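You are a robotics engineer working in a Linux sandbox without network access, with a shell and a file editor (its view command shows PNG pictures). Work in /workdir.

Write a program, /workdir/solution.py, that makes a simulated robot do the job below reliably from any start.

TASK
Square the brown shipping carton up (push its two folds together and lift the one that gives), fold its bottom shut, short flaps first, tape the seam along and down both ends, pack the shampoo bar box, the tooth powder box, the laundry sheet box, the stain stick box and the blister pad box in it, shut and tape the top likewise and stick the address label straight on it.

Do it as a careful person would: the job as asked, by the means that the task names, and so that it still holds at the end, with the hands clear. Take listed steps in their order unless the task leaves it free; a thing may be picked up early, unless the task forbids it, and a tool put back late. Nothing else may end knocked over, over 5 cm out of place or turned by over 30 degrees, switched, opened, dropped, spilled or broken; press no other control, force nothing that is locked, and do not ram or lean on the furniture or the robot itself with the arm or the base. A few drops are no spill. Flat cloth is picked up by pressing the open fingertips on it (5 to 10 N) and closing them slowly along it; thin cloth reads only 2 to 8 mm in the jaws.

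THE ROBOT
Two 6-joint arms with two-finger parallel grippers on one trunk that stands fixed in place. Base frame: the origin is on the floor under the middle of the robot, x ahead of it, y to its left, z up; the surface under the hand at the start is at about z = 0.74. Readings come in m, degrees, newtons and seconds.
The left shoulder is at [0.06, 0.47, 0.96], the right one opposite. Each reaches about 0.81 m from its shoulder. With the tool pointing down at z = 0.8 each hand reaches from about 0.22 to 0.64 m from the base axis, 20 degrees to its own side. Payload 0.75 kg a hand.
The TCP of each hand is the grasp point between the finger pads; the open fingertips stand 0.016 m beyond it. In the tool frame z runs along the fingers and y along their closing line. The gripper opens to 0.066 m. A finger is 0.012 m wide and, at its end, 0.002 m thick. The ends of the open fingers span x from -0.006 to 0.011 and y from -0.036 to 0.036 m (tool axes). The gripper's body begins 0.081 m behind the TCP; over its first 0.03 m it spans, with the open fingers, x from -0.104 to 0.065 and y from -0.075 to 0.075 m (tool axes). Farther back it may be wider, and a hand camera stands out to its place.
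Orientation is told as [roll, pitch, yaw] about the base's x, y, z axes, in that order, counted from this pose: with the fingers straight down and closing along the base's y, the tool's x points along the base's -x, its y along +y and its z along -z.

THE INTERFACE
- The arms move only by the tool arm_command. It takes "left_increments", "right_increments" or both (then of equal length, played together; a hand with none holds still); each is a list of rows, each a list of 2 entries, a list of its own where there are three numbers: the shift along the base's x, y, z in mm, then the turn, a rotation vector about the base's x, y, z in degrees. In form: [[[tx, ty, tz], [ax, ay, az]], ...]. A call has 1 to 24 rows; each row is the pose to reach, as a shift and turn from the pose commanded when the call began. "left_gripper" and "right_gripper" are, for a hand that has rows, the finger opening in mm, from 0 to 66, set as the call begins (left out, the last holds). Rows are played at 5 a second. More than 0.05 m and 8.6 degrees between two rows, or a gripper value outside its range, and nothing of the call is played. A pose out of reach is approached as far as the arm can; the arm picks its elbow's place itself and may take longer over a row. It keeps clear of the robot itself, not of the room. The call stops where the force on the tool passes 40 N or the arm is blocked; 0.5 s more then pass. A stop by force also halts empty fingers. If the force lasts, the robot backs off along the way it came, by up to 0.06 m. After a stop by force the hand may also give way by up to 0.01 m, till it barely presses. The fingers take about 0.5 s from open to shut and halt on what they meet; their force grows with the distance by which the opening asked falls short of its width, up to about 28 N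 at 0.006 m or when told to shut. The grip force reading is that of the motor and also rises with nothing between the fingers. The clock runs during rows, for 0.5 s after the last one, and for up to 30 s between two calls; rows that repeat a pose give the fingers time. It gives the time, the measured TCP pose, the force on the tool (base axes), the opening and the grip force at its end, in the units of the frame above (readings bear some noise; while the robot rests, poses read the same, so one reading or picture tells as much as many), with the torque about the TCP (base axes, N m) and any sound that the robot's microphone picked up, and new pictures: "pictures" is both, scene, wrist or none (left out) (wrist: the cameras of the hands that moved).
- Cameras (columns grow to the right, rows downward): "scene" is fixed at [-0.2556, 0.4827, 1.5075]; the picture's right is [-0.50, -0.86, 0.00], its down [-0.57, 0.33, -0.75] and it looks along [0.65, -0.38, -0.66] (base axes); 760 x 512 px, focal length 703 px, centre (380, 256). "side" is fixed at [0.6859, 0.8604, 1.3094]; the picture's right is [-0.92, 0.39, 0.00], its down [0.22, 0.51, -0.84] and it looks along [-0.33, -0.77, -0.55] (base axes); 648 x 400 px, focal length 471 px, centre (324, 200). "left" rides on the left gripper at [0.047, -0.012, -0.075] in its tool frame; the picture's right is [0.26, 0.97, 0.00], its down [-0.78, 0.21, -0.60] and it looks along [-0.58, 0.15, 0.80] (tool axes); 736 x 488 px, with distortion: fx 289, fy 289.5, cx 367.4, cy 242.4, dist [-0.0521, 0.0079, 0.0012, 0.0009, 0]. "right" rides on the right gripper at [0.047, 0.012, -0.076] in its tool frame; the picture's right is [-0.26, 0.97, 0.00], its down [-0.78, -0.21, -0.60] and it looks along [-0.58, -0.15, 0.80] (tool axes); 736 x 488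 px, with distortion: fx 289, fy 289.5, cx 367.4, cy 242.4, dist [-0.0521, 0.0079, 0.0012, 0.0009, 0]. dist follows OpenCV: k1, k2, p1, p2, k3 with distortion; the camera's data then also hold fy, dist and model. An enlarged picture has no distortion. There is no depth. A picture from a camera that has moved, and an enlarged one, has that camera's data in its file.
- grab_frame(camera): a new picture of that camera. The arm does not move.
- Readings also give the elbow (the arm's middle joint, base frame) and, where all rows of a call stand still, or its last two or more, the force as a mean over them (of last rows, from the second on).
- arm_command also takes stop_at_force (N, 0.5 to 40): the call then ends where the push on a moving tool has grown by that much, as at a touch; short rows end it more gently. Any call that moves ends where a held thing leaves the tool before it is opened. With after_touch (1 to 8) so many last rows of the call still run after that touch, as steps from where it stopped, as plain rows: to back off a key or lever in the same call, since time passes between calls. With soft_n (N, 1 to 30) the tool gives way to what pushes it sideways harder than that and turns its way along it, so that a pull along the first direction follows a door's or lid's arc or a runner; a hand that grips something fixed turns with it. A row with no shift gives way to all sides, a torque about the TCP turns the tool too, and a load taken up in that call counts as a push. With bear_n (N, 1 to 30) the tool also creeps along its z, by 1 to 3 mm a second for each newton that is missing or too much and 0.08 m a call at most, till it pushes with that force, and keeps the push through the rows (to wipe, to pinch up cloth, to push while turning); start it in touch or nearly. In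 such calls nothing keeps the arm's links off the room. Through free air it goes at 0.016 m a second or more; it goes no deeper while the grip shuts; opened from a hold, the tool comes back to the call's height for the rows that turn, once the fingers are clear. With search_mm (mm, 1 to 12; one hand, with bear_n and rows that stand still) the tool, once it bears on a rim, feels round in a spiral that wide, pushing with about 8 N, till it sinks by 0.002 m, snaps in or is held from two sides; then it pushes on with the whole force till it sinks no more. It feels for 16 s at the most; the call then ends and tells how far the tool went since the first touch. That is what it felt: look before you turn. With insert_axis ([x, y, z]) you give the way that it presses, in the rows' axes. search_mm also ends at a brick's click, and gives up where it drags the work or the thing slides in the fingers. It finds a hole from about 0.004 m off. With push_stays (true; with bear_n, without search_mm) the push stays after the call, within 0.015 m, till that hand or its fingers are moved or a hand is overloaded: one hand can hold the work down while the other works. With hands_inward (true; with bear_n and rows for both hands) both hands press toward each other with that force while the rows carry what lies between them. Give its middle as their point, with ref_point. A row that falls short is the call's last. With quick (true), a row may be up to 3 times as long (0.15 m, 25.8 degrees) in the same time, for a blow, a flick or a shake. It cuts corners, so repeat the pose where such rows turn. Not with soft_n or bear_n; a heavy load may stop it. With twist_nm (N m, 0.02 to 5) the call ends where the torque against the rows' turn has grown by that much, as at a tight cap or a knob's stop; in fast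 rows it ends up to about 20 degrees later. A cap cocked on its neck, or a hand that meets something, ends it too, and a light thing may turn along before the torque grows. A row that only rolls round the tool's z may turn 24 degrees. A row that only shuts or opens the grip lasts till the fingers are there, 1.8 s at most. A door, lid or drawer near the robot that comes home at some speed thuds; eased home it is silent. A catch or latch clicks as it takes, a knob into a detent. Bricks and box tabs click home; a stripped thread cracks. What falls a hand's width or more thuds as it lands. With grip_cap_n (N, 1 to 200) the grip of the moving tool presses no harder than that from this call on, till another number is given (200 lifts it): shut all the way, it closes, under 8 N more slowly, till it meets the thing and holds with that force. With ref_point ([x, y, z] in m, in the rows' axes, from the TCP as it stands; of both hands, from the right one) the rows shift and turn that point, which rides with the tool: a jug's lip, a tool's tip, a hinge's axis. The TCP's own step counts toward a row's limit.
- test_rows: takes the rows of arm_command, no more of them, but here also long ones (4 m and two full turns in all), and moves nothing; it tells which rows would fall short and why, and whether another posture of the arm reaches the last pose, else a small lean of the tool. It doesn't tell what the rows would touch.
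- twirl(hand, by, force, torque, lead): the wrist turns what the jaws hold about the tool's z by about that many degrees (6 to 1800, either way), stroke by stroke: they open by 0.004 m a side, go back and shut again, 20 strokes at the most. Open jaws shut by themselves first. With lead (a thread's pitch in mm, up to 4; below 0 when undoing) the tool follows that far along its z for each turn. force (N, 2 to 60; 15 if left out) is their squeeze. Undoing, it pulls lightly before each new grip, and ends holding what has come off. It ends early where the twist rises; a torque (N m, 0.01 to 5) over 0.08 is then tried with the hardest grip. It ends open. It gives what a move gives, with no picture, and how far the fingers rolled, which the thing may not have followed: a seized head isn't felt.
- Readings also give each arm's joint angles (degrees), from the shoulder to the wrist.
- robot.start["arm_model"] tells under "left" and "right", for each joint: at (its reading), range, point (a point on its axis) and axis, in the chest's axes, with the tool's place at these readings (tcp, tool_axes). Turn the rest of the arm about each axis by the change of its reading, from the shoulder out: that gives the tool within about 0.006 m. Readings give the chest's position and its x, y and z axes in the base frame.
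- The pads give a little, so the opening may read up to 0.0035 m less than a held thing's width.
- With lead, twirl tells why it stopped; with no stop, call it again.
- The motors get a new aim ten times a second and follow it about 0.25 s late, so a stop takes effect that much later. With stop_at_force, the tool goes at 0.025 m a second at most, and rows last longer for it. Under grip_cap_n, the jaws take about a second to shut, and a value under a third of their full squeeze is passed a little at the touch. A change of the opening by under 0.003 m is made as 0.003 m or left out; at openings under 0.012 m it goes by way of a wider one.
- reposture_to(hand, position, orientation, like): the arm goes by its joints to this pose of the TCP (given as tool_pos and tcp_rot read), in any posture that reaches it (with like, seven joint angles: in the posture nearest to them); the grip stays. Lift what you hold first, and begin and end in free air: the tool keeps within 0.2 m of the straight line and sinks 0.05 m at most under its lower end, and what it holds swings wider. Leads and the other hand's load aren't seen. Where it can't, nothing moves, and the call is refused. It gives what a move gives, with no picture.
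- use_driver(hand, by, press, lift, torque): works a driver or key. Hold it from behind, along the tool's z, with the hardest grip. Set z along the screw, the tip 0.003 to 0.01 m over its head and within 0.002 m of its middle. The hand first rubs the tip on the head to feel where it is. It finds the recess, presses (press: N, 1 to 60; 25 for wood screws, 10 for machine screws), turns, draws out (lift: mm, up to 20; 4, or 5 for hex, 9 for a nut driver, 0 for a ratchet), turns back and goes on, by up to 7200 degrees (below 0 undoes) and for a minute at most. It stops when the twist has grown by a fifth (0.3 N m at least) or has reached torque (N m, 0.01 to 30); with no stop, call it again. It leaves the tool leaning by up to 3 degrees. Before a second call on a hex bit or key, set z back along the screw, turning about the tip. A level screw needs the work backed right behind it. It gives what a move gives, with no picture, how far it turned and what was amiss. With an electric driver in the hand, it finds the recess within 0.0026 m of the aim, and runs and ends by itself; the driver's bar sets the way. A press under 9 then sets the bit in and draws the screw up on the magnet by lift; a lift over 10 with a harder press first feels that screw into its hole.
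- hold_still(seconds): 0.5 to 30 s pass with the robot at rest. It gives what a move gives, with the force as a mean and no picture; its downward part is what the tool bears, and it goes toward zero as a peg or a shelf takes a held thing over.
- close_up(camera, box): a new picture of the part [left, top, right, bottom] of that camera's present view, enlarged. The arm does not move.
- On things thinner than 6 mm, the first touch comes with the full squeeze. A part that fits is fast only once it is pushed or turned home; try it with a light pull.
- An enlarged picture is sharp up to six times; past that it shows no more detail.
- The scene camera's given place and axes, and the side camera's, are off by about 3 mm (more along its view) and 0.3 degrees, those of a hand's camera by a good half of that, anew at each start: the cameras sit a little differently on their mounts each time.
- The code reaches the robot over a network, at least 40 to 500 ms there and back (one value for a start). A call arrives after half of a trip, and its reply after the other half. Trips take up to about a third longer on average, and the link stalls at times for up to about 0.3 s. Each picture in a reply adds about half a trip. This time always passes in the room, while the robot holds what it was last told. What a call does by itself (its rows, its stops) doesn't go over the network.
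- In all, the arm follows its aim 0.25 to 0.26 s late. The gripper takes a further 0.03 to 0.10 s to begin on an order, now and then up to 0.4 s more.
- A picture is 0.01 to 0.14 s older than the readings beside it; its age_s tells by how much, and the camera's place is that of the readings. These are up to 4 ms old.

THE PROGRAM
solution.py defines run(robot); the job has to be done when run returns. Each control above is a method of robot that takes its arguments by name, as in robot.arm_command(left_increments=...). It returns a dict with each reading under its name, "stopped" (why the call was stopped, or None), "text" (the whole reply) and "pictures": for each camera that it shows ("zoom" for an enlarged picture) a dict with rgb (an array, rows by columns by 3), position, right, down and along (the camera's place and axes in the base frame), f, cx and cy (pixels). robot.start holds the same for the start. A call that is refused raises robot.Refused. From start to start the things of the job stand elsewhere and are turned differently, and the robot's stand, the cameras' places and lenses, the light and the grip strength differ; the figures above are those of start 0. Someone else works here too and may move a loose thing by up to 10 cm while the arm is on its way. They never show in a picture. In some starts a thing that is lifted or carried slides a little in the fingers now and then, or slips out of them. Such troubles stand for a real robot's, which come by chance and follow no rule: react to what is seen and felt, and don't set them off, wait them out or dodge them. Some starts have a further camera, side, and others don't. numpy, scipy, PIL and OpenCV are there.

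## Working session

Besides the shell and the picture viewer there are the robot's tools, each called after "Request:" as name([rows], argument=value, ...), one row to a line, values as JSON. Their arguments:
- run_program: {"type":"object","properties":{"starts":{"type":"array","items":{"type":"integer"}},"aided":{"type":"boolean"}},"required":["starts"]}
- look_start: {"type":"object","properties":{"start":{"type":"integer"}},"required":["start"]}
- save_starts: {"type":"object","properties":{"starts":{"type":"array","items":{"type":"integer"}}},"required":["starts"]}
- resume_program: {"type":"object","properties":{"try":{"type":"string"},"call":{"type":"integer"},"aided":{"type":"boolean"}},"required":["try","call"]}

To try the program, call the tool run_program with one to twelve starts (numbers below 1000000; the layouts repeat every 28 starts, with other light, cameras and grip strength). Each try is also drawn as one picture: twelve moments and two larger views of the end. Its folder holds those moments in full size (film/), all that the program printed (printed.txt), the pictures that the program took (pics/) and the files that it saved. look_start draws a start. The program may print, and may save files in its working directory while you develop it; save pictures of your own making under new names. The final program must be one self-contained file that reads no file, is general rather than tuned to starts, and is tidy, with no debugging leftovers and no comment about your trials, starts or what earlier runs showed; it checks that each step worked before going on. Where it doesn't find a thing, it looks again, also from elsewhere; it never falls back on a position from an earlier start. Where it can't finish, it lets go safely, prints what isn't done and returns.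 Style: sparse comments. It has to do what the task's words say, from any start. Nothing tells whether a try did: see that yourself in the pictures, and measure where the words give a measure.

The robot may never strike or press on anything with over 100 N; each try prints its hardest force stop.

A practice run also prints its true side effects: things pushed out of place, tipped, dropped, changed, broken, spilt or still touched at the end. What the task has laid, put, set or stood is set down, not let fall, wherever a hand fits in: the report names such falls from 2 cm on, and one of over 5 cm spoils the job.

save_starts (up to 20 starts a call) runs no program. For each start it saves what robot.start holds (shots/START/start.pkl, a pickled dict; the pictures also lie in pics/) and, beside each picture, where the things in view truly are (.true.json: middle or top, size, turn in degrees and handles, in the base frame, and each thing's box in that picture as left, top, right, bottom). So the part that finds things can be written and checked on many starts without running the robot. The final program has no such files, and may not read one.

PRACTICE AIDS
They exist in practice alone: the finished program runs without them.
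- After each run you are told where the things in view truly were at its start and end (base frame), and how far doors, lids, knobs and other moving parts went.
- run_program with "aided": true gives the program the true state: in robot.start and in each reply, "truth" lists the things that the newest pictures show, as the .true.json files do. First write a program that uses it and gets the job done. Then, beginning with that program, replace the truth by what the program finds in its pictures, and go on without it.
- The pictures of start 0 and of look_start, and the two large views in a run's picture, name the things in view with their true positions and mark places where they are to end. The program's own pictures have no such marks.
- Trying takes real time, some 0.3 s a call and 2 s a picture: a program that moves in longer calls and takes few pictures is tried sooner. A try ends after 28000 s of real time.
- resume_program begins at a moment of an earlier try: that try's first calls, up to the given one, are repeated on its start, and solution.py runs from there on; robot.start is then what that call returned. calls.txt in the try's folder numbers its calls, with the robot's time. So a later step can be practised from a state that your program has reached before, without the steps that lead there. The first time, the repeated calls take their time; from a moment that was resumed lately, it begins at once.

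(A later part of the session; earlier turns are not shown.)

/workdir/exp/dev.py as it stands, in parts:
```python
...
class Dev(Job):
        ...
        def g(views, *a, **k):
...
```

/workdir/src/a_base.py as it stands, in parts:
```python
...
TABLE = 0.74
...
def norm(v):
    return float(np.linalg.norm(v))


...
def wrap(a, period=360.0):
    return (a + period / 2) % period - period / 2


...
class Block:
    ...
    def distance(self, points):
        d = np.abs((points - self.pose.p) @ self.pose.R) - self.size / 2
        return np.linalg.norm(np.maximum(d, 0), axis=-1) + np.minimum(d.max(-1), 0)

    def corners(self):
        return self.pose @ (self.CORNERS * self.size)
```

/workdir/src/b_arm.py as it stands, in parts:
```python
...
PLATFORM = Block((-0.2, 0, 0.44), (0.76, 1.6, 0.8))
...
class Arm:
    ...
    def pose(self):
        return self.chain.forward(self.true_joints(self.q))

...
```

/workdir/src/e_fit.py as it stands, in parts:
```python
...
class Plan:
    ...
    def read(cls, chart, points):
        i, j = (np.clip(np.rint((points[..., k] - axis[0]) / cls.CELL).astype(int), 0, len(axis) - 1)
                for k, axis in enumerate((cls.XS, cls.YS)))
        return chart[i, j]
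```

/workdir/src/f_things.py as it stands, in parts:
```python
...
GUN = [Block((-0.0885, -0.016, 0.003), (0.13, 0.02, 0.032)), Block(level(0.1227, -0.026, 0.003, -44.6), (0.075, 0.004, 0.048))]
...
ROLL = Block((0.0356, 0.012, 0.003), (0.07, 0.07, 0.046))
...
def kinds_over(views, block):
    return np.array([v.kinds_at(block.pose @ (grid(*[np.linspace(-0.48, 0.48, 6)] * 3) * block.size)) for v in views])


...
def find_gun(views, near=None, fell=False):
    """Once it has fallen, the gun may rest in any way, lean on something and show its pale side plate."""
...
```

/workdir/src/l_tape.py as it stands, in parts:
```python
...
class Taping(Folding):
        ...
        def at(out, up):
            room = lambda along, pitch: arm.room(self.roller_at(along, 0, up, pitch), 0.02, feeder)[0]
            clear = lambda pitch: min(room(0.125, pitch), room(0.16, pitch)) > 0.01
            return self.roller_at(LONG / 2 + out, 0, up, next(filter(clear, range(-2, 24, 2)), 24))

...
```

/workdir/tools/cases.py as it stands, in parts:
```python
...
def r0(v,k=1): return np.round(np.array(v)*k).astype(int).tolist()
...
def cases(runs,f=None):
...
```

```bash
cd /workdir; cat tools/cases.py | head -50; cat > /tmp/t6.py <<'EOF'
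exec(open('tools/cases.py').read().split('if __name__')[0])
plain=best_of
V=None
def best_of(fits,*a):
    fits=list(fits); got=plain(fits,*a)
    best_of.fits=fits; best_of.got=got
    return got
import pickle
out=[]
for c in cases([79],'find_gun'):
    if len(c['a'])>1 and c['a'][1]:
        V=c['views'](); g=find_gun(V,*c['a']); t=c['truth'].get('red tape gun'); w=c['want']
        e=g and w and norm(g.p-w.p)
        bad = not g or e>0.008 or abs(wrap(g.yaw-w.yaw))>5
        print(c['tag'],'BAD' if bad else '',g and (r0(g.p,1000),round(g.yaw),np.round(g.R[2],2)),'true',r0(w.p,1000),round(w.yaw),t.get('tilt'))
        if bad:
          for f in sorted(best_of.fits,key=lambda f:-f.share)[:5]:
            if f.share>0.3:
                k=kinds_over(V,ROLL.at(f.pose))
                print('     ',len(f.x),'%.2f'%f.share,f.support,r0(f.pose.p,1000),round(f.pose.yaw),np.round(f.pose.R[2],2),np.bincount(k.ravel(),minlength=12).tolist(), 'low %.0f'%(1000*(min(b.at(f.pose).corners()[:,2].min() for b in GUN)-TABLE)), 'plat %.0f'%(1000*min(PLATFORM.distance(b.at(f.pose).corners()).min() for b in GUN)))
        else:
            f=best_of.got;k=kinds_over(V,ROLL.at(f.pose))
            print('   ok',len(f.x),'%.2f'%f.share,f.support,np.bincount(k.ravel(),minlength=12).tolist(), 'low %.0f'%(1000*(min(b.at(f.pose).corners()[:,2].min() for b in GUN)-TABLE)), 'plat %.0f'%(1000*min(PLATFORM.distance(b.at(f.pose).corners()).min() for b in GUN)))
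EOF
time python /tmp/t6.py
```

```text
"""Replays finder calls of runs: cases(RUNS) yields dicts with views, a, k, want."""
exec(open('/workdir/tools/lib.py').read())
def r0(v,k=1): return np.round(np.array(v)*k).astype(int).tolist()
def back(v):
    if isinstance(v,tuple) and v and v[0] in('Pose','Block','Carton'):
        o=object.__new__(globals()[v[0]]); vars(o).update({k:back(x) for k,x in v[1].items()}); return o
    if isinstance(v,dict): return {k:back(x) for k,x in v.items()}
    return [back(x) for x in v] if isinstance(v,list) else v
def cases(runs,f=None):
    for r in runs:
        for d in sorted(glob.glob('/workdir/runs/%03d_start%s'%((r,'*') if isinstance(r,int) else r))):
            if not os.path.exists(d+'/cases.pkl'): continue
            calls=[int(l.split()[0]) for l in open(d+'/calls.txt') if 'grab' in l or 'close' in l]
            pics=[p for p in sorted(glob.glob(d+'/pics/*.png'),key=lambda p:int(os.path.basename(p).split('_')[0])) if '/000_' not in p]
            where=dict(zip(calls[::-1],pics[::-1])); cache={}
            for i,c in enumerate(pickle.load(open(d+'/cases.pkl','rb'))):
                if f and c['f']!=f: continue
                def views(c=c,where=where,cache=cache):
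                    out=[]
                    for m in c['views']:
                        key=m['n'],tuple(np.round(m['table'])),m['slack']
                        if key not in cache:
                            if len(cache)>20: cache.clear()
                            v=load(where[m['n']]); vars(v).update({k:back(x) if k in('pose','mount') else x for k,x in m.items()}); v.path=where[m['n']]; cache[key]=v
                        out.append(cache[key])
                    return out
                want=back(c['want'])
                if want is not None and c['f'] not in('find_held_gun','calibrate'):
                    if isinstance(want,Pose): want=want.moved(c['err'])
                    else: want.pose=want.pose.moved(c['err'])
                yield dict(c,views=views,a=back(c['a']),k=back(c['k']),want=want,tag='%s#%d s%d'%(d.split('/')[-1].replace('_start','/'),i,c['step']))
P=lambda o:getattr(o,'pose',o)
def judge(c,got):
    w=c['want']
    if w is None: return 'notruth' if not got else 'notruth found %s'%r0(P(got).p,1000),0
    if not got: return 'NONE',99
    d,t=P(got).p-P(w).p,wrap(P(got).yaw-P(w).yaw,180 if c['f']=='find_box' else 360)
    return '%s/%.0f'%(r0(d,1000),t),max(1000*norm(d),1.5*abs(t))
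def show(c,got,blocks,cols=3,scale=0.6,kinds=False,crop=None,path='/workdir/view/m.png'):
    imgs=[]
    for v in c['views']():
        for img in [v.rgb[...,::-1].copy()]+([PAL[v.kinds]] if kinds else []):
            if c['want'] is not None: draw(v,blocks(c['want']),img,(0,255,0))
            if got: draw(v,blocks(got),img,(255,0,255))
            if crop:
                p=P(c['want'] or got).p; px=v.project(p); h=int(crop*v.f[0]/max(v.depth(p),0.05))+5
                if v.depth(p)<0 or (px<0).any() or (px>v.size).any(): continue
                img=cv2.resize(cv2.getRectSubPix(img,(2*h,2*h),tuple(map(float,px))),(300,300),interpolation=cv2.INTER_CUBIC)
            imgs.append(img)
    tile(imgs,cols,path,1 if crop else scale)
079/28#33 s8 BAD ([154, -376, 769], -174, array([0., 0., 1.])) true [328, -328, 769] 6 0
      3 0.90 86 [154, -376, 769] -174 [0. 0. 1.] [1, 5, 0, 0, 0, 0, 0, 0, 0, 0, 603, 39] low 8 plat -92
      6 0.78 91 [155, -376, 766] -174 [ 0.   -0.03  1.  ] [1, 4, 0, 0, 0, 0, 0, 0, 0, 0, 606, 37] low 4 plat -95
      6 0.75 84 [155, -376, 767] -174 [ 0.01 -0.02  1.  ] [0, 5, 0, 0, 0, 0, 0, 0, 0, 0, 606, 37] low 6 plat -94
      3 0.71 154 [327, -329, 769] 4 [0. 0. 1.] [0, 0, 11, 149, 218, 0, 0, 0, 0, 0, 79, 191] low 8 plat -6
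      3 0.71 156 [327, -329, 769] 5 [0. 0. 1.] [0, 0, 11, 147, 220, 0, 0, 0, 0, 0, 79, 191] low 8 plat -6
079/28#34 s8 BAD ([154, -376, 769], -174, array([0., 0., 1.])) true [328, -328, 769] 6 0
      3 0.90 73 [154, -376, 769] -174 [0. 0. 1.] [0, 5, 0, 0, 0, 0, 0, 0, 0, 0, 643, 0] low 8 plat -92
      3 0.89 70 [154, -376, 769] -175 [0. 0. 1.] [0, 5, 0, 0, 0, 0, 0, 0, 0, 0, 643, 0] low 8 plat -92
      6 0.78 69 [155, -376, 767] -175 [0.   0.02 1.  ] [0, 5, 0, 0, 0, 0, 0, 0, 0, 0, 643, 0] low 5 plat -95
      6 0.78 67 [154, -376, 766] -174 [-0.  0.  1.] [0, 4, 0, 0, 0, 0, 0, 0, 0, 0, 644, 0] low 5 plat -95
      3 0.72 118 [327, -329, 769] 5 [0. 0. 1.] [0, 0, 12, 116, 140, 0, 0, 0, 0, 0, 29, 351] low 8 plat -6
079/29#33 s8  ([350, -460, 769], 38, array([0., 0., 1.])) true [347, -459, 769] 40 0
   ok 3 0.70 90 [0, 0, 6, 139, 248, 0, 0, 0, 0, 1, 38, 216] low 8 plat 54
079/29#34 s8  ([349, -460, 769], 39, array([0., 0., 1.])) true [347, -459, 769] 40 0
   ok 3 0.77 105 [0, 0, 4, 134, 241, 0, 0, 0, 0, 0, 35, 234] low 8 plat 53
079/29#38 s9  ([334, -485, 769], 29, array([0., 0., 1.])) true [330, -485, 769] 30 0
   ok 3 0.75 133 [0, 0, 4, 149, 270, 0, 0, 0, 0, 0, 9, 216] low 8 plat 23
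079/29#39 s9  ([334, -485, 769], 29, array([0., 0., 1.])) true [330, -485, 769] 30 0
   ok 3 0.73 136 [0, 0, 4, 156, 272, 0, 0, 0, 0, 0, 0, 216] low 8 plat 23
079/29#43 s10  ([323, -175, 769], -16, array([ 0.,  0., -1.])) true [323, -175, 767] -15 176
   ok 3 0.50 72 [74, 155, 11, 114, 76, 0, 0, 0, 0, 2, 0, 216] low 2 plat -3
079/29#44 s10  ([322, -175, 769], -15, array([ 0.,  0., -1.])) true [323, -175, 767] -15 176
   ok 3 0.56 79 [71, 158, 11, 111, 81, 0, 0, 0, 0, 0, 0, 216] low 2 plat -4
079/30#33 s8  ([499, -325, 797], 28, array([-0.31, -0.23,  0.92])) true [498, -323, 798] 29 25
   ok 6 0.61 105 [0, 0, 1, 138, 183, 0, 0, 0, 0, 2, 0, 324] low 3 plat 191
079/30#34 s8  ([499, -325, 797], 28, array([-0.32, -0.21,  0.92])) true [498, -323, 798] 29 25
   ok 6 0.62 97 [0, 0, 0, 103, 153, 0, 0, 0, 0, 0, 0, 392] low 1 plat 191
079/30#38 s9  ([414, -287, 769], -6, array([0., 0., 1.])) true [414, -286, 769] -5 0
   ok 3 0.80 163 [0, 0, 0, 126, 214, 0, 0, 0, 0, 0, 0, 308] low 8 plat 79
079/30#39 s9  ([414, -287, 769], -6, array([0., 0., 1.])) true [414, -286, 769] -5 0
   ok 3 0.81 169 [0, 0, 0, 125, 215, 0, 0, 0, 0, 0, 0, 308] low 8 plat 78
079/30#43 s10  ([390, -177, 769], 4, array([ 0.,  0., -1.])) true [389, -179, 767] 3 176
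   ok 3 0.75 116 [6, 307, 11, 55, 50, 0, 0, 0, 0, 3, 0, 216] low 2 plat 55
079/30#44 s10  ([390, -177, 769], 4, array([ 0.,  0., -1.])) true [389, -179, 767] 3 176
   ok 3 0.72 108 [6, 305, 5, 62, 50, 0, 0, 0, 0, 4, 0, 216] low 2 plat 55
079/37#26 s8  ([484, -369, 769], 18, array([0., 0., 1.])) true [485, -365, 769] 20 0
   ok 3 0.65 77 [0, 0, 0, 105, 115, 0, 0, 0, 0, 0, 0, 428] low 8 plat 160
079/37#27 s8  ([484, -368, 769], 19, array([0., 0., 1.])) true [485, -365, 769] 20 0
   ok 3 0.66 82 [0, 0, 0, 106, 120, 0, 0, 0, 0, 0, 0, 422] low 8 plat 160
079/37#31 s9  ([510, -332, 769], 5, array([0., 0., 1.])) true [510, -328, 769] 7 0
   ok 3 0.64 104 [0, 0, 4, 173, 183, 0, 0, 0, 0, 0, 0, 288] low 8 plat 178
079/37#32 s9  ([511, -331, 769], 6, array([0., 0., 1.])) true [510, -328, 769] 7 0
   ok 3 0.65 104 [0, 0, 3, 179, 178, 0, 0, 0, 0, 0, 0, 288] low 8 plat 178
079/37#36 s10 BAD ([535, -100, 788], -96, array([-0.32,  0.9 , -0.28])) true [518, -100, 801] -105 90
      6 0.52 110 [535, -100, 788] -96 [-0.32  0.9  -0.28] [26, 3, 7, 242, 59, 0, 0, 0, 0, 0, 30, 281] low -56 plat 306
      3 0.51 62 [520, -102, 788] -112 [ 0.36 -0.93  0.  ] [48, 10, 15, 172, 34, 0, 0, 0, 0, 0, 18, 351] low -1 plat 280
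      6 0.50 111 [526, -101, 795] -101 [-0.01 -0.96  0.28] [29, 4, 5, 243, 58, 0, 0, 0, 0, 1, 30, 278] low -11 plat 284
      6 0.48 108 [526, -102, 796] -101 [ 0.   -0.96  0.28] [31, 3, 5, 244, 57, 0, 0, 0, 0, 0, 27, 281] low -9 plat 283
      6 0.43 75 [507, -99, 809] -105 [ 0.08 -0.93 -0.36] [62, 9, 29, 122, 6, 0, 0, 0, 0, 0, 20, 400] low 3 plat 273
079/37#37 s10 BAD ([526, -102, 796], -101, array([ 0.  , -0.96,  0.27])) true [518, -100, 801] -105 90
      6 0.62 102 [526, -102, 796] -101 [ 0.   -0.96  0.27] [21, 5, 1, 246, 54, 0, 0, 0, 0, 1, 34, 286] low -10 plat 282
      6 0.61 95 [534, -102, 789] -97 [-0.28  0.92 -0.28] [19, 3, 1, 245, 50, 0, 0, 0, 0, 0, 38, 292] low -50 plat 305
      6 0.60 92 [526, -102, 795] -101 [-0.   -0.97  0.26] [17, 12, 2, 246, 58, 0, 0, 0, 0, 2, 27, 284] low -11 plat 283
      6 0.58 98 [532, -104, 794] -98 [-0.23  0.93 -0.28] [16, 3, 2, 250, 39, 0, 0, 0, 0, 0, 32, 306] low -39 plat 302
      3 0.53 55 [520, -101, 788] -112 [ 0.36 -0.93  0.  ] [57, 12, 4, 166, 33, 0, 0, 0, 0, 1, 20, 355] low -1 plat 279
079/37#38 s10  ([577, -108, 788], -75, array([ 0.36, -0.93,  0.  ])) true [580, -105, 789] -75 90
   ok 3 0.60 90 [61, 10, 55, 204, 28, 0, 0, 0, 0, 0, 14, 276] low -1 plat 344
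079/37#40 s10 BAD ([575, -98, 784], -76, array([0.12, 0.99, 0.  ])) true [580, -105, 789] -75 90
      3 0.40 51 [575, -98, 784] -76 [0.12 0.99 0.  ] [55, 14, 77, 205, 25, 0, 0, 0, 0, 0, 12, 260] low -1 plat 341
079/37#41 s10  ([577, -108, 788], -75, array([ 0.36, -0.93,  0.  ])) true [580, -105, 789] -75 90
   ok 3 0.55 83 [55, 11, 85, 172, 29, 0, 0, 0, 0, 0, 12, 284] low -1 plat 344
079/37#42 s10  ([628, -94, 788], -57, array([ 0.36, -0.93,  0.  ])) true [630, -90, 789] -56 90
   ok 3 0.64 162 [51, 12, 72, 201, 56, 0, 0, 0, 0, 0, 4, 252] low -1 plat 353
079/37#44 s10  ([630, -92, 788], -56, array([ 0.36, -0.93,  0.  ])) true [630, -90, 789] -56 90
   ok 3 0.55 90 [67, 15, 50, 189, 66, 0, 0, 0, 0, 1, 7, 253] low -1 plat 354
079/37#45 s10  ([630, -93, 788], -56, array([ 0.36, -0.93,  0.  ])) true [630, -90, 789] -56 90
   ok 3 0.52 89 [64, 17, 50, 188, 69, 0, 0, 0, 0, 1, 6, 253] low -1 plat 353
079/37#46 s10  ([670, -64, 788], -38, array([ 0.36, -0.93,  0.  ])) true [672, -58, 789] -39 90
   ok 3 0.55 130 [53, 20, 90, 303, 149, 0, 0, 0, 0, 4, 3, 26] low -1 plat 362
079/37#48 s10  ([671, -63, 788], -38, array([ 0.36, -0.93,  0.  ])) true [672, -58, 789] -39 90
   ok 3 0.58 129 [42, 13, 92, 289, 153, 0, 0, 0, 0, 4, 5, 50] low -1 plat 363
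079/37#49 s10  ([671, -64, 788], -38, array([ 0.36, -0.93,  0.  ])) true [672, -58, 789] -39 90
   ok 3 0.56 136 [61, 18, 84, 301, 152, 0, 0, 0, 0, 3, 3, 26] low -1 plat 363
079/37#50 s10  ([679, -56, 788], -34, array([ 0.36, -0.93,  0.  ])) true [680, -49, 789] -34 90
   ok 3 0.58 137 [40, 20, 81, 305, 164, 0, 0, 0, 0, 0, 1, 37] low -1 plat 366
079/41#60 s8 BAD ([446, -602, 769], 37, array([0., 0., 1.])) true [437, -603, 769] 39 0
      3 0.82 78 [446, -602, 769] 37 [0. 0. 1.] [1, 0, 0, 68, 72, 0, 0, 0, 0, 1, 141, 365] low 8 plat 147
      3 0.79 75 [446, -602, 769] 37 [0. 0. 1.] [0, 0, 0, 67, 74, 0, 0, 0, 0, 1, 141, 365] low 8 plat 147
      6 0.69 77 [448, -601, 763] 41 [0.14 0.08 0.99] [3, 0, 0, 62, 66, 0, 0, 0, 0, 0, 142, 375] low -13 plat 155
      6 0.59 60 [433, -604, 800] 35 [-0.11 -0.43  0.89] [1, 0, 3, 36, 67, 0, 0, 0, 0, 0, 158, 383] low 10 plat 128
      6 0.57 52 [439, -602, 789] 37 [ 0.01 -0.49  0.87] [0, 0, 1, 36, 64, 0, 0, 0, 0, 2, 161, 384] low 1 plat 134
079/41#61 s8 BAD ([446, -602, 769], 37, array([0., 0., 1.])) true [437, -603, 769] 39 0
      3 0.82 71 [446, -602, 769] 37 [0. 0. 1.] [4, 0, 4, 57, 44, 0, 0, 0, 0, 3, 153, 383] low 8 plat 147
      3 0.80 74 [446, -602, 769] 37 [0. 0. 1.] [1, 0, 5, 58, 45, 0, 0, 0, 0, 2, 154, 383] low 8 plat 147
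      3 0.77 70 [446, -602, 769] 37 [0. 0. 1.] [1, 0, 5, 60, 44, 0, 0, 0, 0, 1, 154, 383] low 8 plat 147
      3 0.77 73 [446, -602, 769] 37 [0. 0. 1.] [1, 0, 5, 61, 43, 0, 0, 0, 0, 1, 154, 383] low 8 plat 148
      6 0.75 83 [448, -601, 764] 41 [0.16 0.08 0.98] [2, 0, 0, 57, 41, 0, 0, 0, 0, 2, 158, 388] low -16 plat 156
079/41#65 s9  ([461, -589, 769], 34, array([0., 0., 1.])) true [453, -589, 769] 36 0
   ok 3 0.79 84 [0, 1, 0, 80, 108, 0, 0, 0, 0, 1, 98, 360] low 8 plat 157
079/41#66 s9  ([460, -589, 769], 35, array([0., 0., 1.])) true [453, -589, 769] 36 0
   ok 3 0.73 80 [0, 0, 0, 78, 106, 0, 0, 0, 0, 0, 103, 361] low 8 plat 157
079/41#70 s10  ([330, -284, 768], -3, array([ 0.09, -0.11, -0.99])) true [327, -285, 767] -4 174
   ok 6 0.70 130 [0, 217, 1, 127, 83, 0, 0, 0, 0, 4, 0, 216] low -4 plat -4
079/41#71 s10  ([329, -287, 769], -3, array([ 0.,  0., -1.])) true [327, -285, 767] -4 174
   ok 3 0.69 111 [0, 205, 2, 139, 80, 0, 0, 0, 0, 4, 2, 216] low 2 plat -4
079/41#73 s10  ([370, -227, 769], -13, array([ 0.,  0., -1.])) true [368, -223, 767] -13 175
   ok 3 0.64 108 [24, 165, 4, 154, 80, 0, 0, 0, 0, 2, 0, 219] low 2 plat 42
079/41#74 s10  ([370, -227, 769], -13, array([ 0.,  0., -1.])) true [368, -223, 767] -13 175
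   ok 3 0.64 113 [22, 166, 4, 154, 82, 0, 0, 0, 0, 1, 0, 219] low 2 plat 42
079/41#76 s10  ([370, -226, 769], -12, array([ 0.,  0., -1.])) true [368, -223, 767] -13 175
   ok 3 0.63 113 [34, 152, 5, 160, 71, 0, 0, 0, 0, 9, 1, 216] low 2 plat 42
079/41#77 s10  ([370, -226, 769], -12, array([ 0.,  0., -1.])) true [368, -223, 767] -13 175
   ok 3 0.64 114 [31, 151, 7, 160, 75, 0, 0, 0, 0, 7, 1, 216] low 2 plat 41
079/41#79 s10  ([371, -226, 769], -13, array([ 0.,  0., -1.])) true [368, -223, 767] -13 175
   ok 3 0.59 110 [29, 151, 6, 162, 73, 0, 0, 0, 0, 9, 2, 216] low 2 plat 42
079/41#80 s10  ([370, -227, 769], -13, array([ 0.,  0., -1.])) true [368, -223, 767] -13 175
   ok 3 0.62 110 [32, 149, 6, 161, 74, 0, 0, 0, 0, 9, 1, 216] low 2 plat 41
079/42#40 s8  ([403, -378, 769], 33, array([0., 0., 1.])) true [399, -378, 769] 34 0
   ok 3 0.71 156 [0, 0, 0, 184, 237, 0, 0, 0, 0, 0, 0, 227] low 8 plat 97
079/42#41 s8  ([403, -378, 769], 33, array([0., 0., 1.])) true [399, -378, 769] 34 0
   ok 3 0.74 165 [0, 0, 0, 182, 238, 0, 0, 0, 0, 0, 1, 227] low 8 plat 97
079/42#45 s9  ([340, -248, 769], 33, array([ 0.,  0., -1.])) true [340, -249, 767] 33 176
   ok 3 0.78 84 [5, 205, 3, 32, 35, 0, 0, 0, 0, 7, 0, 361] low 2 plat 17
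079/42#46 s9  ([340, -248, 771], 34, array([ 0.09,  0.  , -1.  ])) true [340, -249, 767] 33 176
   ok 6 0.82 113 [3, 182, 3, 35, 38, 0, 0, 0, 0, 5, 0, 382] low -1 plat 17
079/42#48 s9  ([317, -249, 769], 36, array([ 0.,  0., -1.])) true [318, -253, 767] 35 176
   ok 3 0.67 74 [2, 222, 5, 52, 36, 0, 0, 0, 0, 1, 0, 330] low 2 plat -2
079/42#49 s9  ([318, -247, 769], 37, array([ 0.,  0., -1.])) true [318, -253, 767] 35 176
   ok 3 0.74 76 [2, 219, 2, 52, 31, 0, 0, 0, 0, 1, 1, 340] low 2 plat -0
079/42#51 s9  ([310, -243, 769], 42, array([ 0.,  0., -1.])) true [311, -248, 768] 40 178
   ok 3 0.81 89 [2, 243, 5, 77, 35, 0, 0, 0, 0, 2, 0, 284] low 2 plat -2
079/42#52 s9  ([310, -243, 769], 42, array([ 0.,  0., -1.])) true [311, -248, 768] 40 178
   ok 3 0.80 91 [2, 242, 5, 77, 34, 0, 0, 0, 0, 2, 0, 286] low 2 plat -1
079/42#54 s9  ([310, -244, 769], 42, array([ 0.,  0., -1.])) true [311, -248, 768] 40 178
   ok 3 0.80 89 [2, 244, 7, 76, 34, 0, 0, 0, 0, 2, 0, 283] low 2 plat -2
079/42#55 s9  ([310, -243, 769], 42, array([ 0.,  0., -1.])) true [311, -248, 768] 40 178
   ok 3 0.79 88 [2, 242, 5, 76, 35, 0, 0, 0, 0, 1, 0, 287] low 2 plat -1
079/45#33 s8  ([347, -336, 769], 5, array([0., 0., 1.])) true [345, -334, 769] 6 0
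   ok 3 0.59 139 [71, 0, 7, 77, 149, 0, 0, 0, 0, 128, 0, 216] low 8 plat 15
079/45#34 s8  ([348, -336, 769], 5, array([0., 0., 1.])) true [345, -334, 769] 6 0
< truncated lines 182-213 >
...66, 861], -157, array([0.12, 0.98, 0.17])) true [315, -294, 808] 23 90
      6 0.74 62 [159, -366, 861] -157 [0.12 0.98 0.17] [0, 46, 0, 0, 0, 0, 0, 0, 0, 0, 602, 0] low 75 plat -18
      6 0.70 47 [157, -363, 865] -157 [ 0.12  0.99 -0.08] [0, 43, 0, 0, 0, 0, 0, 0, 0, 0, 600, 5] low 79 plat -13
      6 0.70 46 [163, -377, 855] -157 [0.12 0.45 0.89] [0, 44, 0, 0, 0, 0, 0, 0, 0, 0, 604, 0] low 73 plat -17
      6 0.69 60 [159, -364, 863] -157 [0.12 0.99 0.01] [0, 48, 0, 0, 0, 0, 0, 0, 0, 0, 598, 2] low 78 plat -13
      6 0.69 59 [160, -364, 863] -157 [0.13 0.99 0.02] [0, 49, 0, 0, 0, 0, 0, 0, 0, 0, 598, 1] low 78 plat -12
079/45#46 s9 BAD ([159, -366, 861], -157, array([0.12, 0.98, 0.18])) true [315, -294, 808] 23 90
      6 0.79 64 [159, -366, 861] -157 [0.12 0.98 0.18] [0, 47, 0, 0, 0, 0, 0, 0, 0, 0, 601, 0] low 74 plat -18
      6 0.69 59 [160, -365, 862] -157 [0.12 0.99 0.02] [0, 48, 0, 0, 0, 0, 0, 0, 0, 0, 598, 2] low 78 plat -14
      6 0.69 58 [160, -364, 863] -157 [0.12 0.99 0.02] [0, 49, 0, 0, 0, 0, 0, 0, 0, 0, 597, 2] low 78 plat -12
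      6 0.66 48 [158, -359, 865] -158 [ 0.13  0.96 -0.26] [0, 40, 0, 0, 0, 0, 0, 0, 0, 0, 591, 17] low 76 plat -15
      6 0.66 47 [158, -359, 866] -158 [ 0.13  0.95 -0.28] [0, 42, 0, 0, 0, 0, 0, 0, 0, 0, 587, 19] low 76 plat -15
079/45#47 s9 BAD ([160, -366, 862], -157, array([0.12, 0.98, 0.15])) true [315, -294, 808] 23 90
      6 0.76 62 [160, -366, 862] -157 [0.12 0.98 0.15] [0, 50, 0, 0, 0, 0, 0, 0, 0, 0, 597, 1] low 75 plat -16
      6 0.71 59 [159, -365, 863] -157 [0.13 0.99 0.03] [0, 50, 0, 0, 0, 0, 0, 0, 0, 0, 595, 3] low 78 plat -12
      6 0.70 57 [160, -364, 863] -157 [0.12 0.99 0.03] [0, 49, 0, 0, 0, 0, 0, 0, 0, 0, 596, 3] low 78 plat -13
      6 0.66 48 [158, -360, 865] -158 [ 0.13  0.96 -0.25] [0, 43, 0, 0, 0, 0, 0, 0, 0, 0, 586, 19] low 76 plat -15
      6 0.66 51 [160, -373, 858] -157 [0.13 0.79 0.6 ] [0, 52, 0, 0, 0, 0, 0, 0, 0, 0, 596, 0] low 70 plat -21
079/45#48 s9 BAD ([159, -366, 861], -157, array([0.12, 0.98, 0.16])) true [315, -294, 808] 23 90
      6 0.72 62 [159, -366, 861] -157 [0.12 0.98 0.16] [0, 47, 0, 0, 0, 0, 0, 0, 0, 0, 601, 0] low 75 plat -18
      6 0.71 60 [160, -365, 863] -157 [0.12 0.99 0.03] [0, 49, 0, 0, 0, 0, 0, 0, 0, 0, 597, 2] low 78 plat -13
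      6 0.71 59 [160, -365, 863] -157 [0.13 0.99 0.03] [0, 49, 0, 0, 0, 0, 0, 0, 0, 0, 597, 2] low 78 plat -12
      6 0.67 46 [163, -377, 855] -157 [0.13 0.44 0.89] [0, 45, 0, 0, 0, 0, 0, 0, 0, 0, 603, 0] low 73 plat -16
      6 0.67 46 [158, -358, 866] -158 [ 0.13  0.94 -0.31] [0, 39, 0, 0, 0, 0, 0, 0, 0, 0, 587, 22] low 76 plat -15
079/45#50 s9 BAD ([159, -366, 861], -157, array([0.12, 0.98, 0.17])) true [315, -294, 808] 23 90
      6 0.78 60 [159, -366, 861] -157 [0.12 0.98 0.17] [0, 47, 0, 0, 0, 0, 0, 0, 0, 0, 601, 0] low 75 plat -17
      6 0.70 57 [160, -365, 862] -157 [0.12 0.99 0.03] [0, 47, 0, 0, 0, 0, 0, 0, 0, 0, 599, 2] low 78 plat -14
      6 0.70 57 [160, -365, 863] -157 [0.12 0.99 0.02] [0, 49, 0, 0, 0, 0, 0, 0, 0, 0, 597, 2] low 78 plat -13
      6 0.66 48 [161, -373, 857] -157 [0.12 0.77 0.63] [0, 53, 0, 0, 0, 0, 0, 0, 0, 0, 595, 0] low 70 plat -22
      6 0.66 48 [162, -372, 858] -157 [0.13 0.78 0.62] [0, 56, 0, 0, 0, 0, 0, 0, 0, 0, 592, 0] low 70 plat -21
079/45#51 s9 BAD ([160, -365, 860], -157, array([0.12, 0.98, 0.17])) true [315, -294, 808] 23 90
      6 0.74 61 [160, -365, 860] -157 [0.12 0.98 0.17] [0, 46, 0, 0, 0, 0, 0, 0, 0, 0, 602, 0] low 75 plat -19
      6 0.71 48 [164, -377, 855] -157 [0.12 0.45 0.89] [0, 43, 0, 0, 0, 0, 0, 0, 0, 0, 605, 0] low 73 plat -17
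      6 0.70 56 [159, -363, 863] -157 [ 0.13  0.99 -0.01] [0, 47, 0, 0, 0, 0, 0, 0, 0, 0, 597, 4] low 78 plat -12
      6 0.69 59 [159, -364, 862] -157 [0.12 0.99 0.02] [0, 47, 0, 0, 0, 0, 0, 0, 0, 0, 599, 2] low 78 plat -13
      6 0.68 47 [163, -377, 855] -157 [0.13 0.45 0.88] [0, 46, 0, 0, 0, 0, 0, 0, 0, 0, 602, 0] low 73 plat -16
079/45#52 s9 BAD ([159, -366, 861], -157, array([0.12, 0.98, 0.16])) true [315, -294, 808] 23 90
      6 0.74 62 [159, -366, 861] -157 [0.12 0.98 0.16] [0, 48, 0, 0, 0, 0, 0, 0, 0, 0, 600, 0] low 75 plat -17
      6 0.71 58 [160, -364, 863] -157 [0.12 0.99 0.02] [0, 49, 0, 0, 0, 0, 0, 0, 0, 0, 597, 2] low 78 plat -13
      6 0.71 58 [159, -364, 863] -157 [0.12 0.99 0.02] [0, 48, 0, 0, 0, 0, 0, 0, 0, 0, 598, 2] low 78 plat -13
      6 0.66 44 [163, -377, 856] -157 [0.13 0.46 0.88] [0, 47, 0, 0, 0, 0, 0, 0, 0, 0, 601, 0] low 73 plat -17
      6 0.64 48 [160, -373, 858] -157 [0.13 0.78 0.61] [0, 53, 0, 0, 0, 0, 0, 0, 0, 0, 595, 0] low 70 plat -21
079/47#47 s8 BAD ([487, -268, 788], 55, array([ 0.36, -0.93,  0.  ])) true [479, -264, 789] 56 90
      3 0.66 104 [487, -268, 788] 55 [ 0.36 -0.93  0.  ] [0, 0, 26, 149, 41, 0, 0, 0, 0, 0, 0, 432] low -1 plat 203
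      3 0.53 55 [481, -265, 784] 56 [0.12 0.99 0.  ] [1, 0, 24, 159, 32, 0, 0, 0, 0, 0, 0, 432] low -1 plat 205
      3 0.32 30 [489, -265, 769] 45 [0. 0. 1.] [21, 0, 38, 108, 49, 0, 0, 0, 0, 0, 0, 432] low 8 plat 204
      3 0.31 27 [383, -400, 784] -134 [0.12 0.99 0.  ] [268, 255, 0, 0, 0, 0, 0, 0, 0, 0, 31, 94] low -1 plat 75
079/47#48 s8 BAD ([487, -269, 788], 54, array([ 0.36, -0.93,  0.  ])) true [479, -264, 789] 56 90
      3 0.57 59 [487, -269, 788] 54 [ 0.36 -0.93  0.  ] [0, 0, 26, 154, 35, 0, 0, 0, 0, 0, 0, 433] low -1 plat 203
      6 0.45 197 [494, -273, 792] 52 [ 0.33 -0.9  -0.27] [0, 0, 4, 211, 0, 0, 0, 0, 0, 0, 1, 432] low -3 plat 200
      6 0.43 200 [496, -269, 776] 47 [0.04 0.96 0.27] [0, 0, 7, 207, 0, 0, 0, 0, 0, 0, 2, 432] low -16 plat 203
      3 0.42 47 [484, -268, 784] 55 [0.12 0.99 0.  ] [1, 1, 21, 172, 19, 0, 0, 0, 0, 0, 2, 432] low -1 plat 206
      6 0.37 115 [506, -282, 767] 48 [ 0.17 -0.9  -0.41] [0, 0, 0, 184, 24, 0, 0, 0, 0, 0, 8, 432] low -36 plat 201
079/47#49 s8  ([526, -293, 788], 33, array([ 0.36, -0.93,  0.  ])) true [520, -288, 789] 33 90
   ok 3 0.78 35 [0, 0, 0, 20, 0, 0, 0, 0, 0, 0, 0, 628] low -1 plat 208
079/47#51 s8  ([526, -293, 788], 33, array([ 0.36, -0.93,  0.  ])) true [520, -288, 789] 33 90
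   ok 3 0.78 35 [0, 0, 0, 19, 0, 0, 0, 0, 0, 0, 0, 629] low -1 plat 207
079/47#52 s8 BAD ([528, -296, 788], 31, array([ 0.36, -0.93,  0.  ])) true [520, -288, 789] 33 90
      3 0.80 36 [528, -296, 788] 31 [ 0.36 -0.93  0.  ] [0, 0, 0, 32, 0, 0, 0, 0, 0, 0, 0, 616] low -1 plat 207
      3 0.64 43 [525, -292, 784] 31 [0.12 0.99 0.  ] [0, 2, 0, 25, 0, 0, 0, 0, 0, 0, 1, 620] low -1 plat 209
      6 0.58 35 [535, -304, 754] 30 [ 0.07 -0.87 -0.48] [0, 0, 1, 74, 42, 0, 0, 0, 0, 1, 1, 529] low -52 plat 207
      6 0.56 33 [525, -294, 795] 32 [ 0.39 -0.92 -0.03] [0, 0, 0, 21, 0, 0, 0, 0, 0, 0, 0, 627] low -0 plat 207
      3 0.49 23 [534, -304, 769] 29 [ 0.  0. -1.] [12, 10, 5, 49, 7, 0, 0, 0, 0, 1, 30, 534] low 2 plat 207
079/47#53 s8  ([535, -278, 784], 14, array([0.12, 0.99, 0.  ])) true [532, -277, 789] 15 90
   ok 3 0.72 53 [0, 0, 0, 7, 0, 0, 0, 0, 0, 0, 0, 641] low -1 plat 205
079/47#55 s8 BAD ([535, -285, 788], 13, array([ 0.36, -0.93,  0.  ])) true [532, -277, 789] 15 90
      3 0.79 54 [535, -285, 788] 13 [ 0.36 -0.93  0.  ] [0, 0, 0, 15, 0, 0, 0, 0, 0, 0, 0, 633] low -1 plat 202
      6 0.77 66 [542, -290, 761] 12 [ 0.17 -0.98 -0.09] [0, 0, 1, 36, 23, 0, 0, 0, 0, 0, 0, 588] low -38 plat 205
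      3 0.73 51 [535, -278, 784] 14 [0.12 0.99 0.  ] [0, 0, 0, 9, 0, 0, 0, 0, 0, 0, 0, 639] low -1 plat 205
      6 0.71 43 [542, -296, 766] 14 [ 0.1  -0.52 -0.85] [2, 8, 2, 23, 10, 0, 0, 0, 0, 2, 18, 583] low -26 plat 206
      6 0.69 39 [542, -296, 763] 13 [ 0.1  -0.62 -0.78] [1, 8, 2, 26, 15, 0, 0, 0, 0, 2, 18, 576] low -34 plat 206
079/47#56 s8 BAD ([541, -290, 762], 12, array([ 0.17, -0.97, -0.17])) true [532, -277, 789] 15 90
      6 0.81 62 [541, -290, 762] 12 [ 0.17 -0.97 -0.17] [0, 0, 0, 28, 24, 0, 0, 0, 0, 0, 0, 596] low -39 plat 204
      6 0.71 42 [541, -296, 771] 13 [ 0.15 -0.53 -0.83] [1, 8, 1, 14, 6, 0, 0, 0, 0, 0, 20, 598] low -20 plat 206
      6 0.70 41 [542, -295, 765] 13 [ 0.12 -0.68 -0.72] [0, 8, 0, 20, 15, 0, 0, 0, 0, 0, 14, 591] low -33 plat 206
      3 0.67 58 [535, -284, 788] 14 [ 0.36 -0.93  0.  ] [0, 0, 0, 15, 0, 0, 0, 0, 0, 0, 0, 633] low -1 plat 202
      3 0.67 59 [535, -278, 784] 14 [0.12 0.99 0.  ] [0, 0, 0, 10, 0, 0, 0, 0, 0, 0, 0, 638] low -1 plat 205
079/47#57 s8 BAD ([529, -271, 788], 13, array([ 0.36, -0.93,  0.  ])) true [526, -263, 789] 13 90
      3 0.76 112 [529, -271, 788] 13 [ 0.36 -0.93  0.  ] [0, 0, 13, 203, 0, 0, 0, 0, 0, 0, 0, 432] low -1 plat 196
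      3 0.68 92 [529, -265, 784] 13 [0.12 0.99 0.  ] [0, 0, 18, 198, 0, 0, 0, 0, 0, 0, 0, 432] low -1 plat 198
      6 0.50 118 [533, -270, 769] 13 [ 0.23 -0.97 -0.02] [0, 0, 10, 194, 12, 0, 0, 0, 0, 0, 0, 432] low -26 plat 198
      6 0.49 101 [530, -265, 778] 13 [0.07 1.   0.01] [0, 0, 13, 203, 0, 0, 0, 0, 0, 0, 0, 432] low -4 plat 199
      6 0.47 117 [534, -270, 763] 13 [ 0.19 -0.98 -0.02] [0, 0, 6, 189, 21, 0, 0, 0, 0, 0, 0, 432] low -34 plat 198
079/47#59 s8  ([529, -270, 788], 13, array([ 0.36, -0.93,  0.  ])) true [526, -263, 789] 13 90
   ok 3 0.90 104 [0, 0, 6, 185, 3, 0, 0, 0, 0, 0, 0, 454] low -1 plat 196
079/47#60 s8  ([529, -270, 788], 13, array([ 0.36, -0.93,  0.  ])) true [526, -263, 789] 13 90
   ok 3 0.88 88 [0, 0, 4, 182, 3, 0, 0, 0, 0, 0, 1, 458] low -1 plat 196
079/47#61 s8 BAD ([517, -220, 788], 29, array([ 0.36, -0.93,  0.  ])) true [511, -214, 789] 30 90
      3 0.62 97 [517, -220, 788] 29 [ 0.36 -0.93  0.  ] [0, 0, 20, 192, 4, 0, 0, 0, 0, 0, 0, 432] low -1 plat 194
      6 0.53 127 [521, -223, 771] 24 [0.05 0.97 0.22] [0, 0, 0, 209, 7, 0, 0, 0, 0, 0, 0, 432] low -19 plat 196
      3 0.52 80 [517, -217, 784] 27 [0.12 0.99 0.  ] [2, 2, 6, 206, 0, 0, 0, 0, 0, 0, 0, 432] low -1 plat 196
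      6 0.44 200 [518, -215, 779] 26 [0.07 1.   0.07] [0, 0, 0, 212, 4, 0, 0, 0, 0, 0, 0, 432] low -6 plat 196
      6 0.43 203 [517, -221, 791] 28 [ 0.37 -0.93 -0.07] [0, 0, 1, 215, 0, 0, 0, 0, 0, 0, 0, 432] low -1 plat 193
079/52#46 s8  ([477, -380, 769], 22, array([0., 0., 1.])) true [472, -381, 769] 22 0
   ok 3 0.63 74 [0, 0, 8, 203, 144, 0, 0, 0, 0, 0, 1, 292] low 8 plat 156
079/52#47 s8  ([476, -378, 769], 23, array([0., 0., 1.])) true [472, -381, 769] 22 0
   ok 3 0.62 73 [0, 0, 8, 203, 137, 0, 0, 0, 0, 0, 0, 300] low 8 plat 158
079/52#51 s9  ([365, -273, 769], 43, array([ 0.,  0., -1.])) true [366, -274, 767] 43 176
   ok 3 0.65 64 [0, 166, 2, 19, 28, 0, 0, 0, 0, 5, 0, 428] low 2 plat 55
079/52#52 s9  ([364, -270, 769], 43, array([ 0.,  0., -1.])) true [364, -273, 767] 42 176
   ok 3 0.78 62 [0, 114, 2, 21, 26, 0, 0, 0, 0, 5, 0, 480] low 2 plat 54
079/52#56 s10  ([321, -176, 788], -12, array([ 0.36, -0.93,  0.  ])) true [320, -174, 786] -13 90
   ok 3 0.82 66 [0, 0, 10, 91, 0, 0, 0, 0, 0, 0, 0, 547] low -1 plat -11
079/52#57 s10 BAD ([154, -148, 733], 170, array([-0.1 , -0.74,  0.67])) true [320, -174, 786] -13 90
      6 0.64 20 [154, -148, 733] 170 [-0.1  -0.74  0.67] [0, 17, 0, 0, 0, 0, 0, 0, 0, 0, 575, 56] low -71 plat -118
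      3 0.63 19 [158, -146, 784] 172 [0.12 0.99 0.  ] [0, 7, 0, 0, 0, 0, 0, 0, 0, 0, 547, 94] low -1 plat -91
      6 0.60 21 [156, -140, 768] 170 [ 0.01  0.99 -0.16] [0, 11, 0, 0, 0, 0, 0, 0, 0, 0, 579, 58] low -28 plat -128
      6 0.58 22 [157, -133, 766] 171 [ 0.02  0.81 -0.58] [0, 20, 0, 0, 0, 0, 0, 0, 0, 0, 590, 38] low -31 plat -131
      3 0.57 56 [323, -175, 788] -11 [ 0.36 -0.93  0.  ] [17, 0, 44, 155, 0, 0, 0, 0, 0, 0, 0, 432] low -1 plat -10
079/52#59 s10 BAD ([155, -147, 727], 166, array([-0.14, -0.61,  0.78])) true [320, -174, 786] -13 90
      3 0.79 26 [157, -138, 784] 165 [0.12 0.99 0.  ] [0, 9, 0, 0, 0, 0, 0, 0, 0, 0, 602, 37] low -1 plat -91
      3 0.74 28 [168, -132, 788] 164 [ 0.36 -0.93  0.  ] [0, 6, 0, 0, 0, 0, 0, 0, 0, 0, 596, 46] low -1 plat -82
      6 0.64 20 [155, -147, 727] 166 [-0.14 -0.61  0.78] [1, 24, 0, 0, 0, 0, 0, 0, 0, 0, 575, 48] low -73 plat -120
      3 0.64 171 [324, -171, 784] -13 [0.12 0.99 0.  ] [4, 0, 44, 168, 0, 0, 0, 0, 0, 0, 0, 432] low -1 plat -8
      3 0.59 174 [321, -177, 788] -13 [ 0.36 -0.93  0.  ] [1, 0, 53, 162, 0, 0, 0, 0, 0, 0, 0, 432] low -1 plat -10
079/52#60 s10 BAD None true [320, -174, 786] -13 90
      6 0.71 16 [156, -146, 725] 165 [-0.18 -0.63  0.75] [0, 30, 0, 0, 0, 0, 0, 0, 0, 0, 566, 52] low -78 plat -126
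      6 0.71 16 [153, -129, 814] 163 [ 0.04  0.99 -0.12] [0, 61, 0, 0, 0, 0, 0, 0, 0, 0, 565, 22] low 23 plat -77
      6 0.71 16 [162, -128, 779] 163 [ 0.03 -1.    0.03] [0, 15, 0, 0, 0, 0, 0, 0, 0, 0, 597, 36] low -23 plat -99
      6 0.62 11 [159, -114, 812] 164 [-0.05  0.32 -0.95] [0, 128, 0, 0, 0, 0, 0, 0, 0, 0, 508, 12] low 23 plat -77
      6 0.59 10 [151, -143, 811] 163 [-0.06  0.45  0.89] [0, 8, 0, 0, 0, 0, 0, 0, 0, 0, 534, 106] low 20 plat -80
079/52#61 s10 BAD None true [320, -174, 786] -13 90
      6 0.64 16 [155, -130, 757] 166 [-0.14 -0.99 -0.03] [0, 19, 0, 0, 0, 0, 0, 0, 0, 0, 599, 30] low -52 plat -111
      6 0.54 11 [165, -114, 782] 162 [-0.24  0.36 -0.9 ] [0, 7, 0, 0, 0, 0, 0, 0, 0, 0, 614, 27] low -37 plat -137
      6 0.41 9 [160, -121, 760] 165 [-0.04 -0.66 -0.75] [0, 18, 0, 0, 0, 0, 0, 0, 0, 0, 602, 28] low -43 plat -105
      6 0.37 11 [208, -144, 784] 165 [-0.1  -0.99  0.04] [2, 1, 0, 0, 23, 0, 0, 0, 0, 0, 446, 176] low -24 plat -67
      6 0.36 9 [205, -129, 816] 165 [-0.38  0.23 -0.9 ] [0, 5, 0, 0, 0, 0, 0, 0, 0, 0, 494, 149] low -17 plat -107
079/52#62 s10 BAD ([165, -141, 749], 162, array([ 0.12, -0.82,  0.56])) true [320, -174, 786] -13 90
      6 0.56 24 [165, -141, 749] 162 [ 0.12 -0.82  0.56] [3, 9, 0, 0, 0, 0, 0, 0, 0, 0, 576, 60] low -51 plat -101
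      3 0.55 68 [321, -180, 788] -15 [ 0.36 -0.93  0.  ] [0, 0, 19, 194, 1, 0, 0, 0, 0, 0, 0, 434] low -1 plat -10
      6 0.46 17 [155, -149, 725] 165 [-0.21 -0.53  0.83] [3, 27, 0, 0, 0, 0, 0, 0, 0, 0, 567, 51] low -74 plat -137
      6 0.42 26 [165, -131, 758] 164 [-0.13 -0.98  0.12] [0, 14, 0, 0, 0, 0, 0, 0, 0, 0, 580, 54] low -52 plat -103
      3 0.42 49 [330, -180, 784] -15 [0.12 0.99 0.  ] [0, 4, 16, 195, 0, 0, 0, 0, 0, 0, 1, 432] low -1 plat -1
079/54#27 s8  ([369, -262, 769], -6, array([0., 0., 1.])) true [370, -261, 769] -5 0
   ok 3 0.63 106 [0, 0, 2, 110, 145, 0, 0, 0, 0, 0, 0, 391] low 8 plat 34
079/54#28 s8  ([370, -263, 769], -6, array([0., 0., 1.])) true [370, -261, 769] -5 0
   ok 3 0.64 113 [0, 0, 2, 110, 145, 0, 0, 0, 0, 0, 0, 391] low 8 plat 34
079/54#32 s9  ([342, -328, 769], -8, array([0., 0., 1.])) true [344, -326, 769] -8 0
   ok 3 0.64 125 [0, 0, 12, 97, 154, 0, 0, 0, 0, 0, 0, 385] low 8 plat 6
079/54#33 s9  ([342, -328, 769], -8, array([0., 0., 1.])) true [344, -326, 769] -8 0
   ok 3 0.65 124 [0, 0, 12, 99, 151, 0, 0, 0, 0, 0, 0, 386] low 8 plat 6
079/54#37 s10  ([336, -174, 769], 82, array([ 0.,  0., -1.])) true [340, -174, 767] 83 176
   ok 3 0.73 79 [3, 37, 0, 26, 13, 0, 0, 0, 0, 2, 0, 567] low 2 plat 110
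079/54#38 s10  ([333, -175, 770], 83, array([ 0.06,  0.06, -1.  ])) true [338, -175, 767] 83 176
   ok 6 0.84 96 [0, 39, 3, 21, 19, 0, 0, 0, 0, 2, 0, 564] low 1 plat 106
real	7m23.511s
user	7m20.784s
sys	0m1.754s
```

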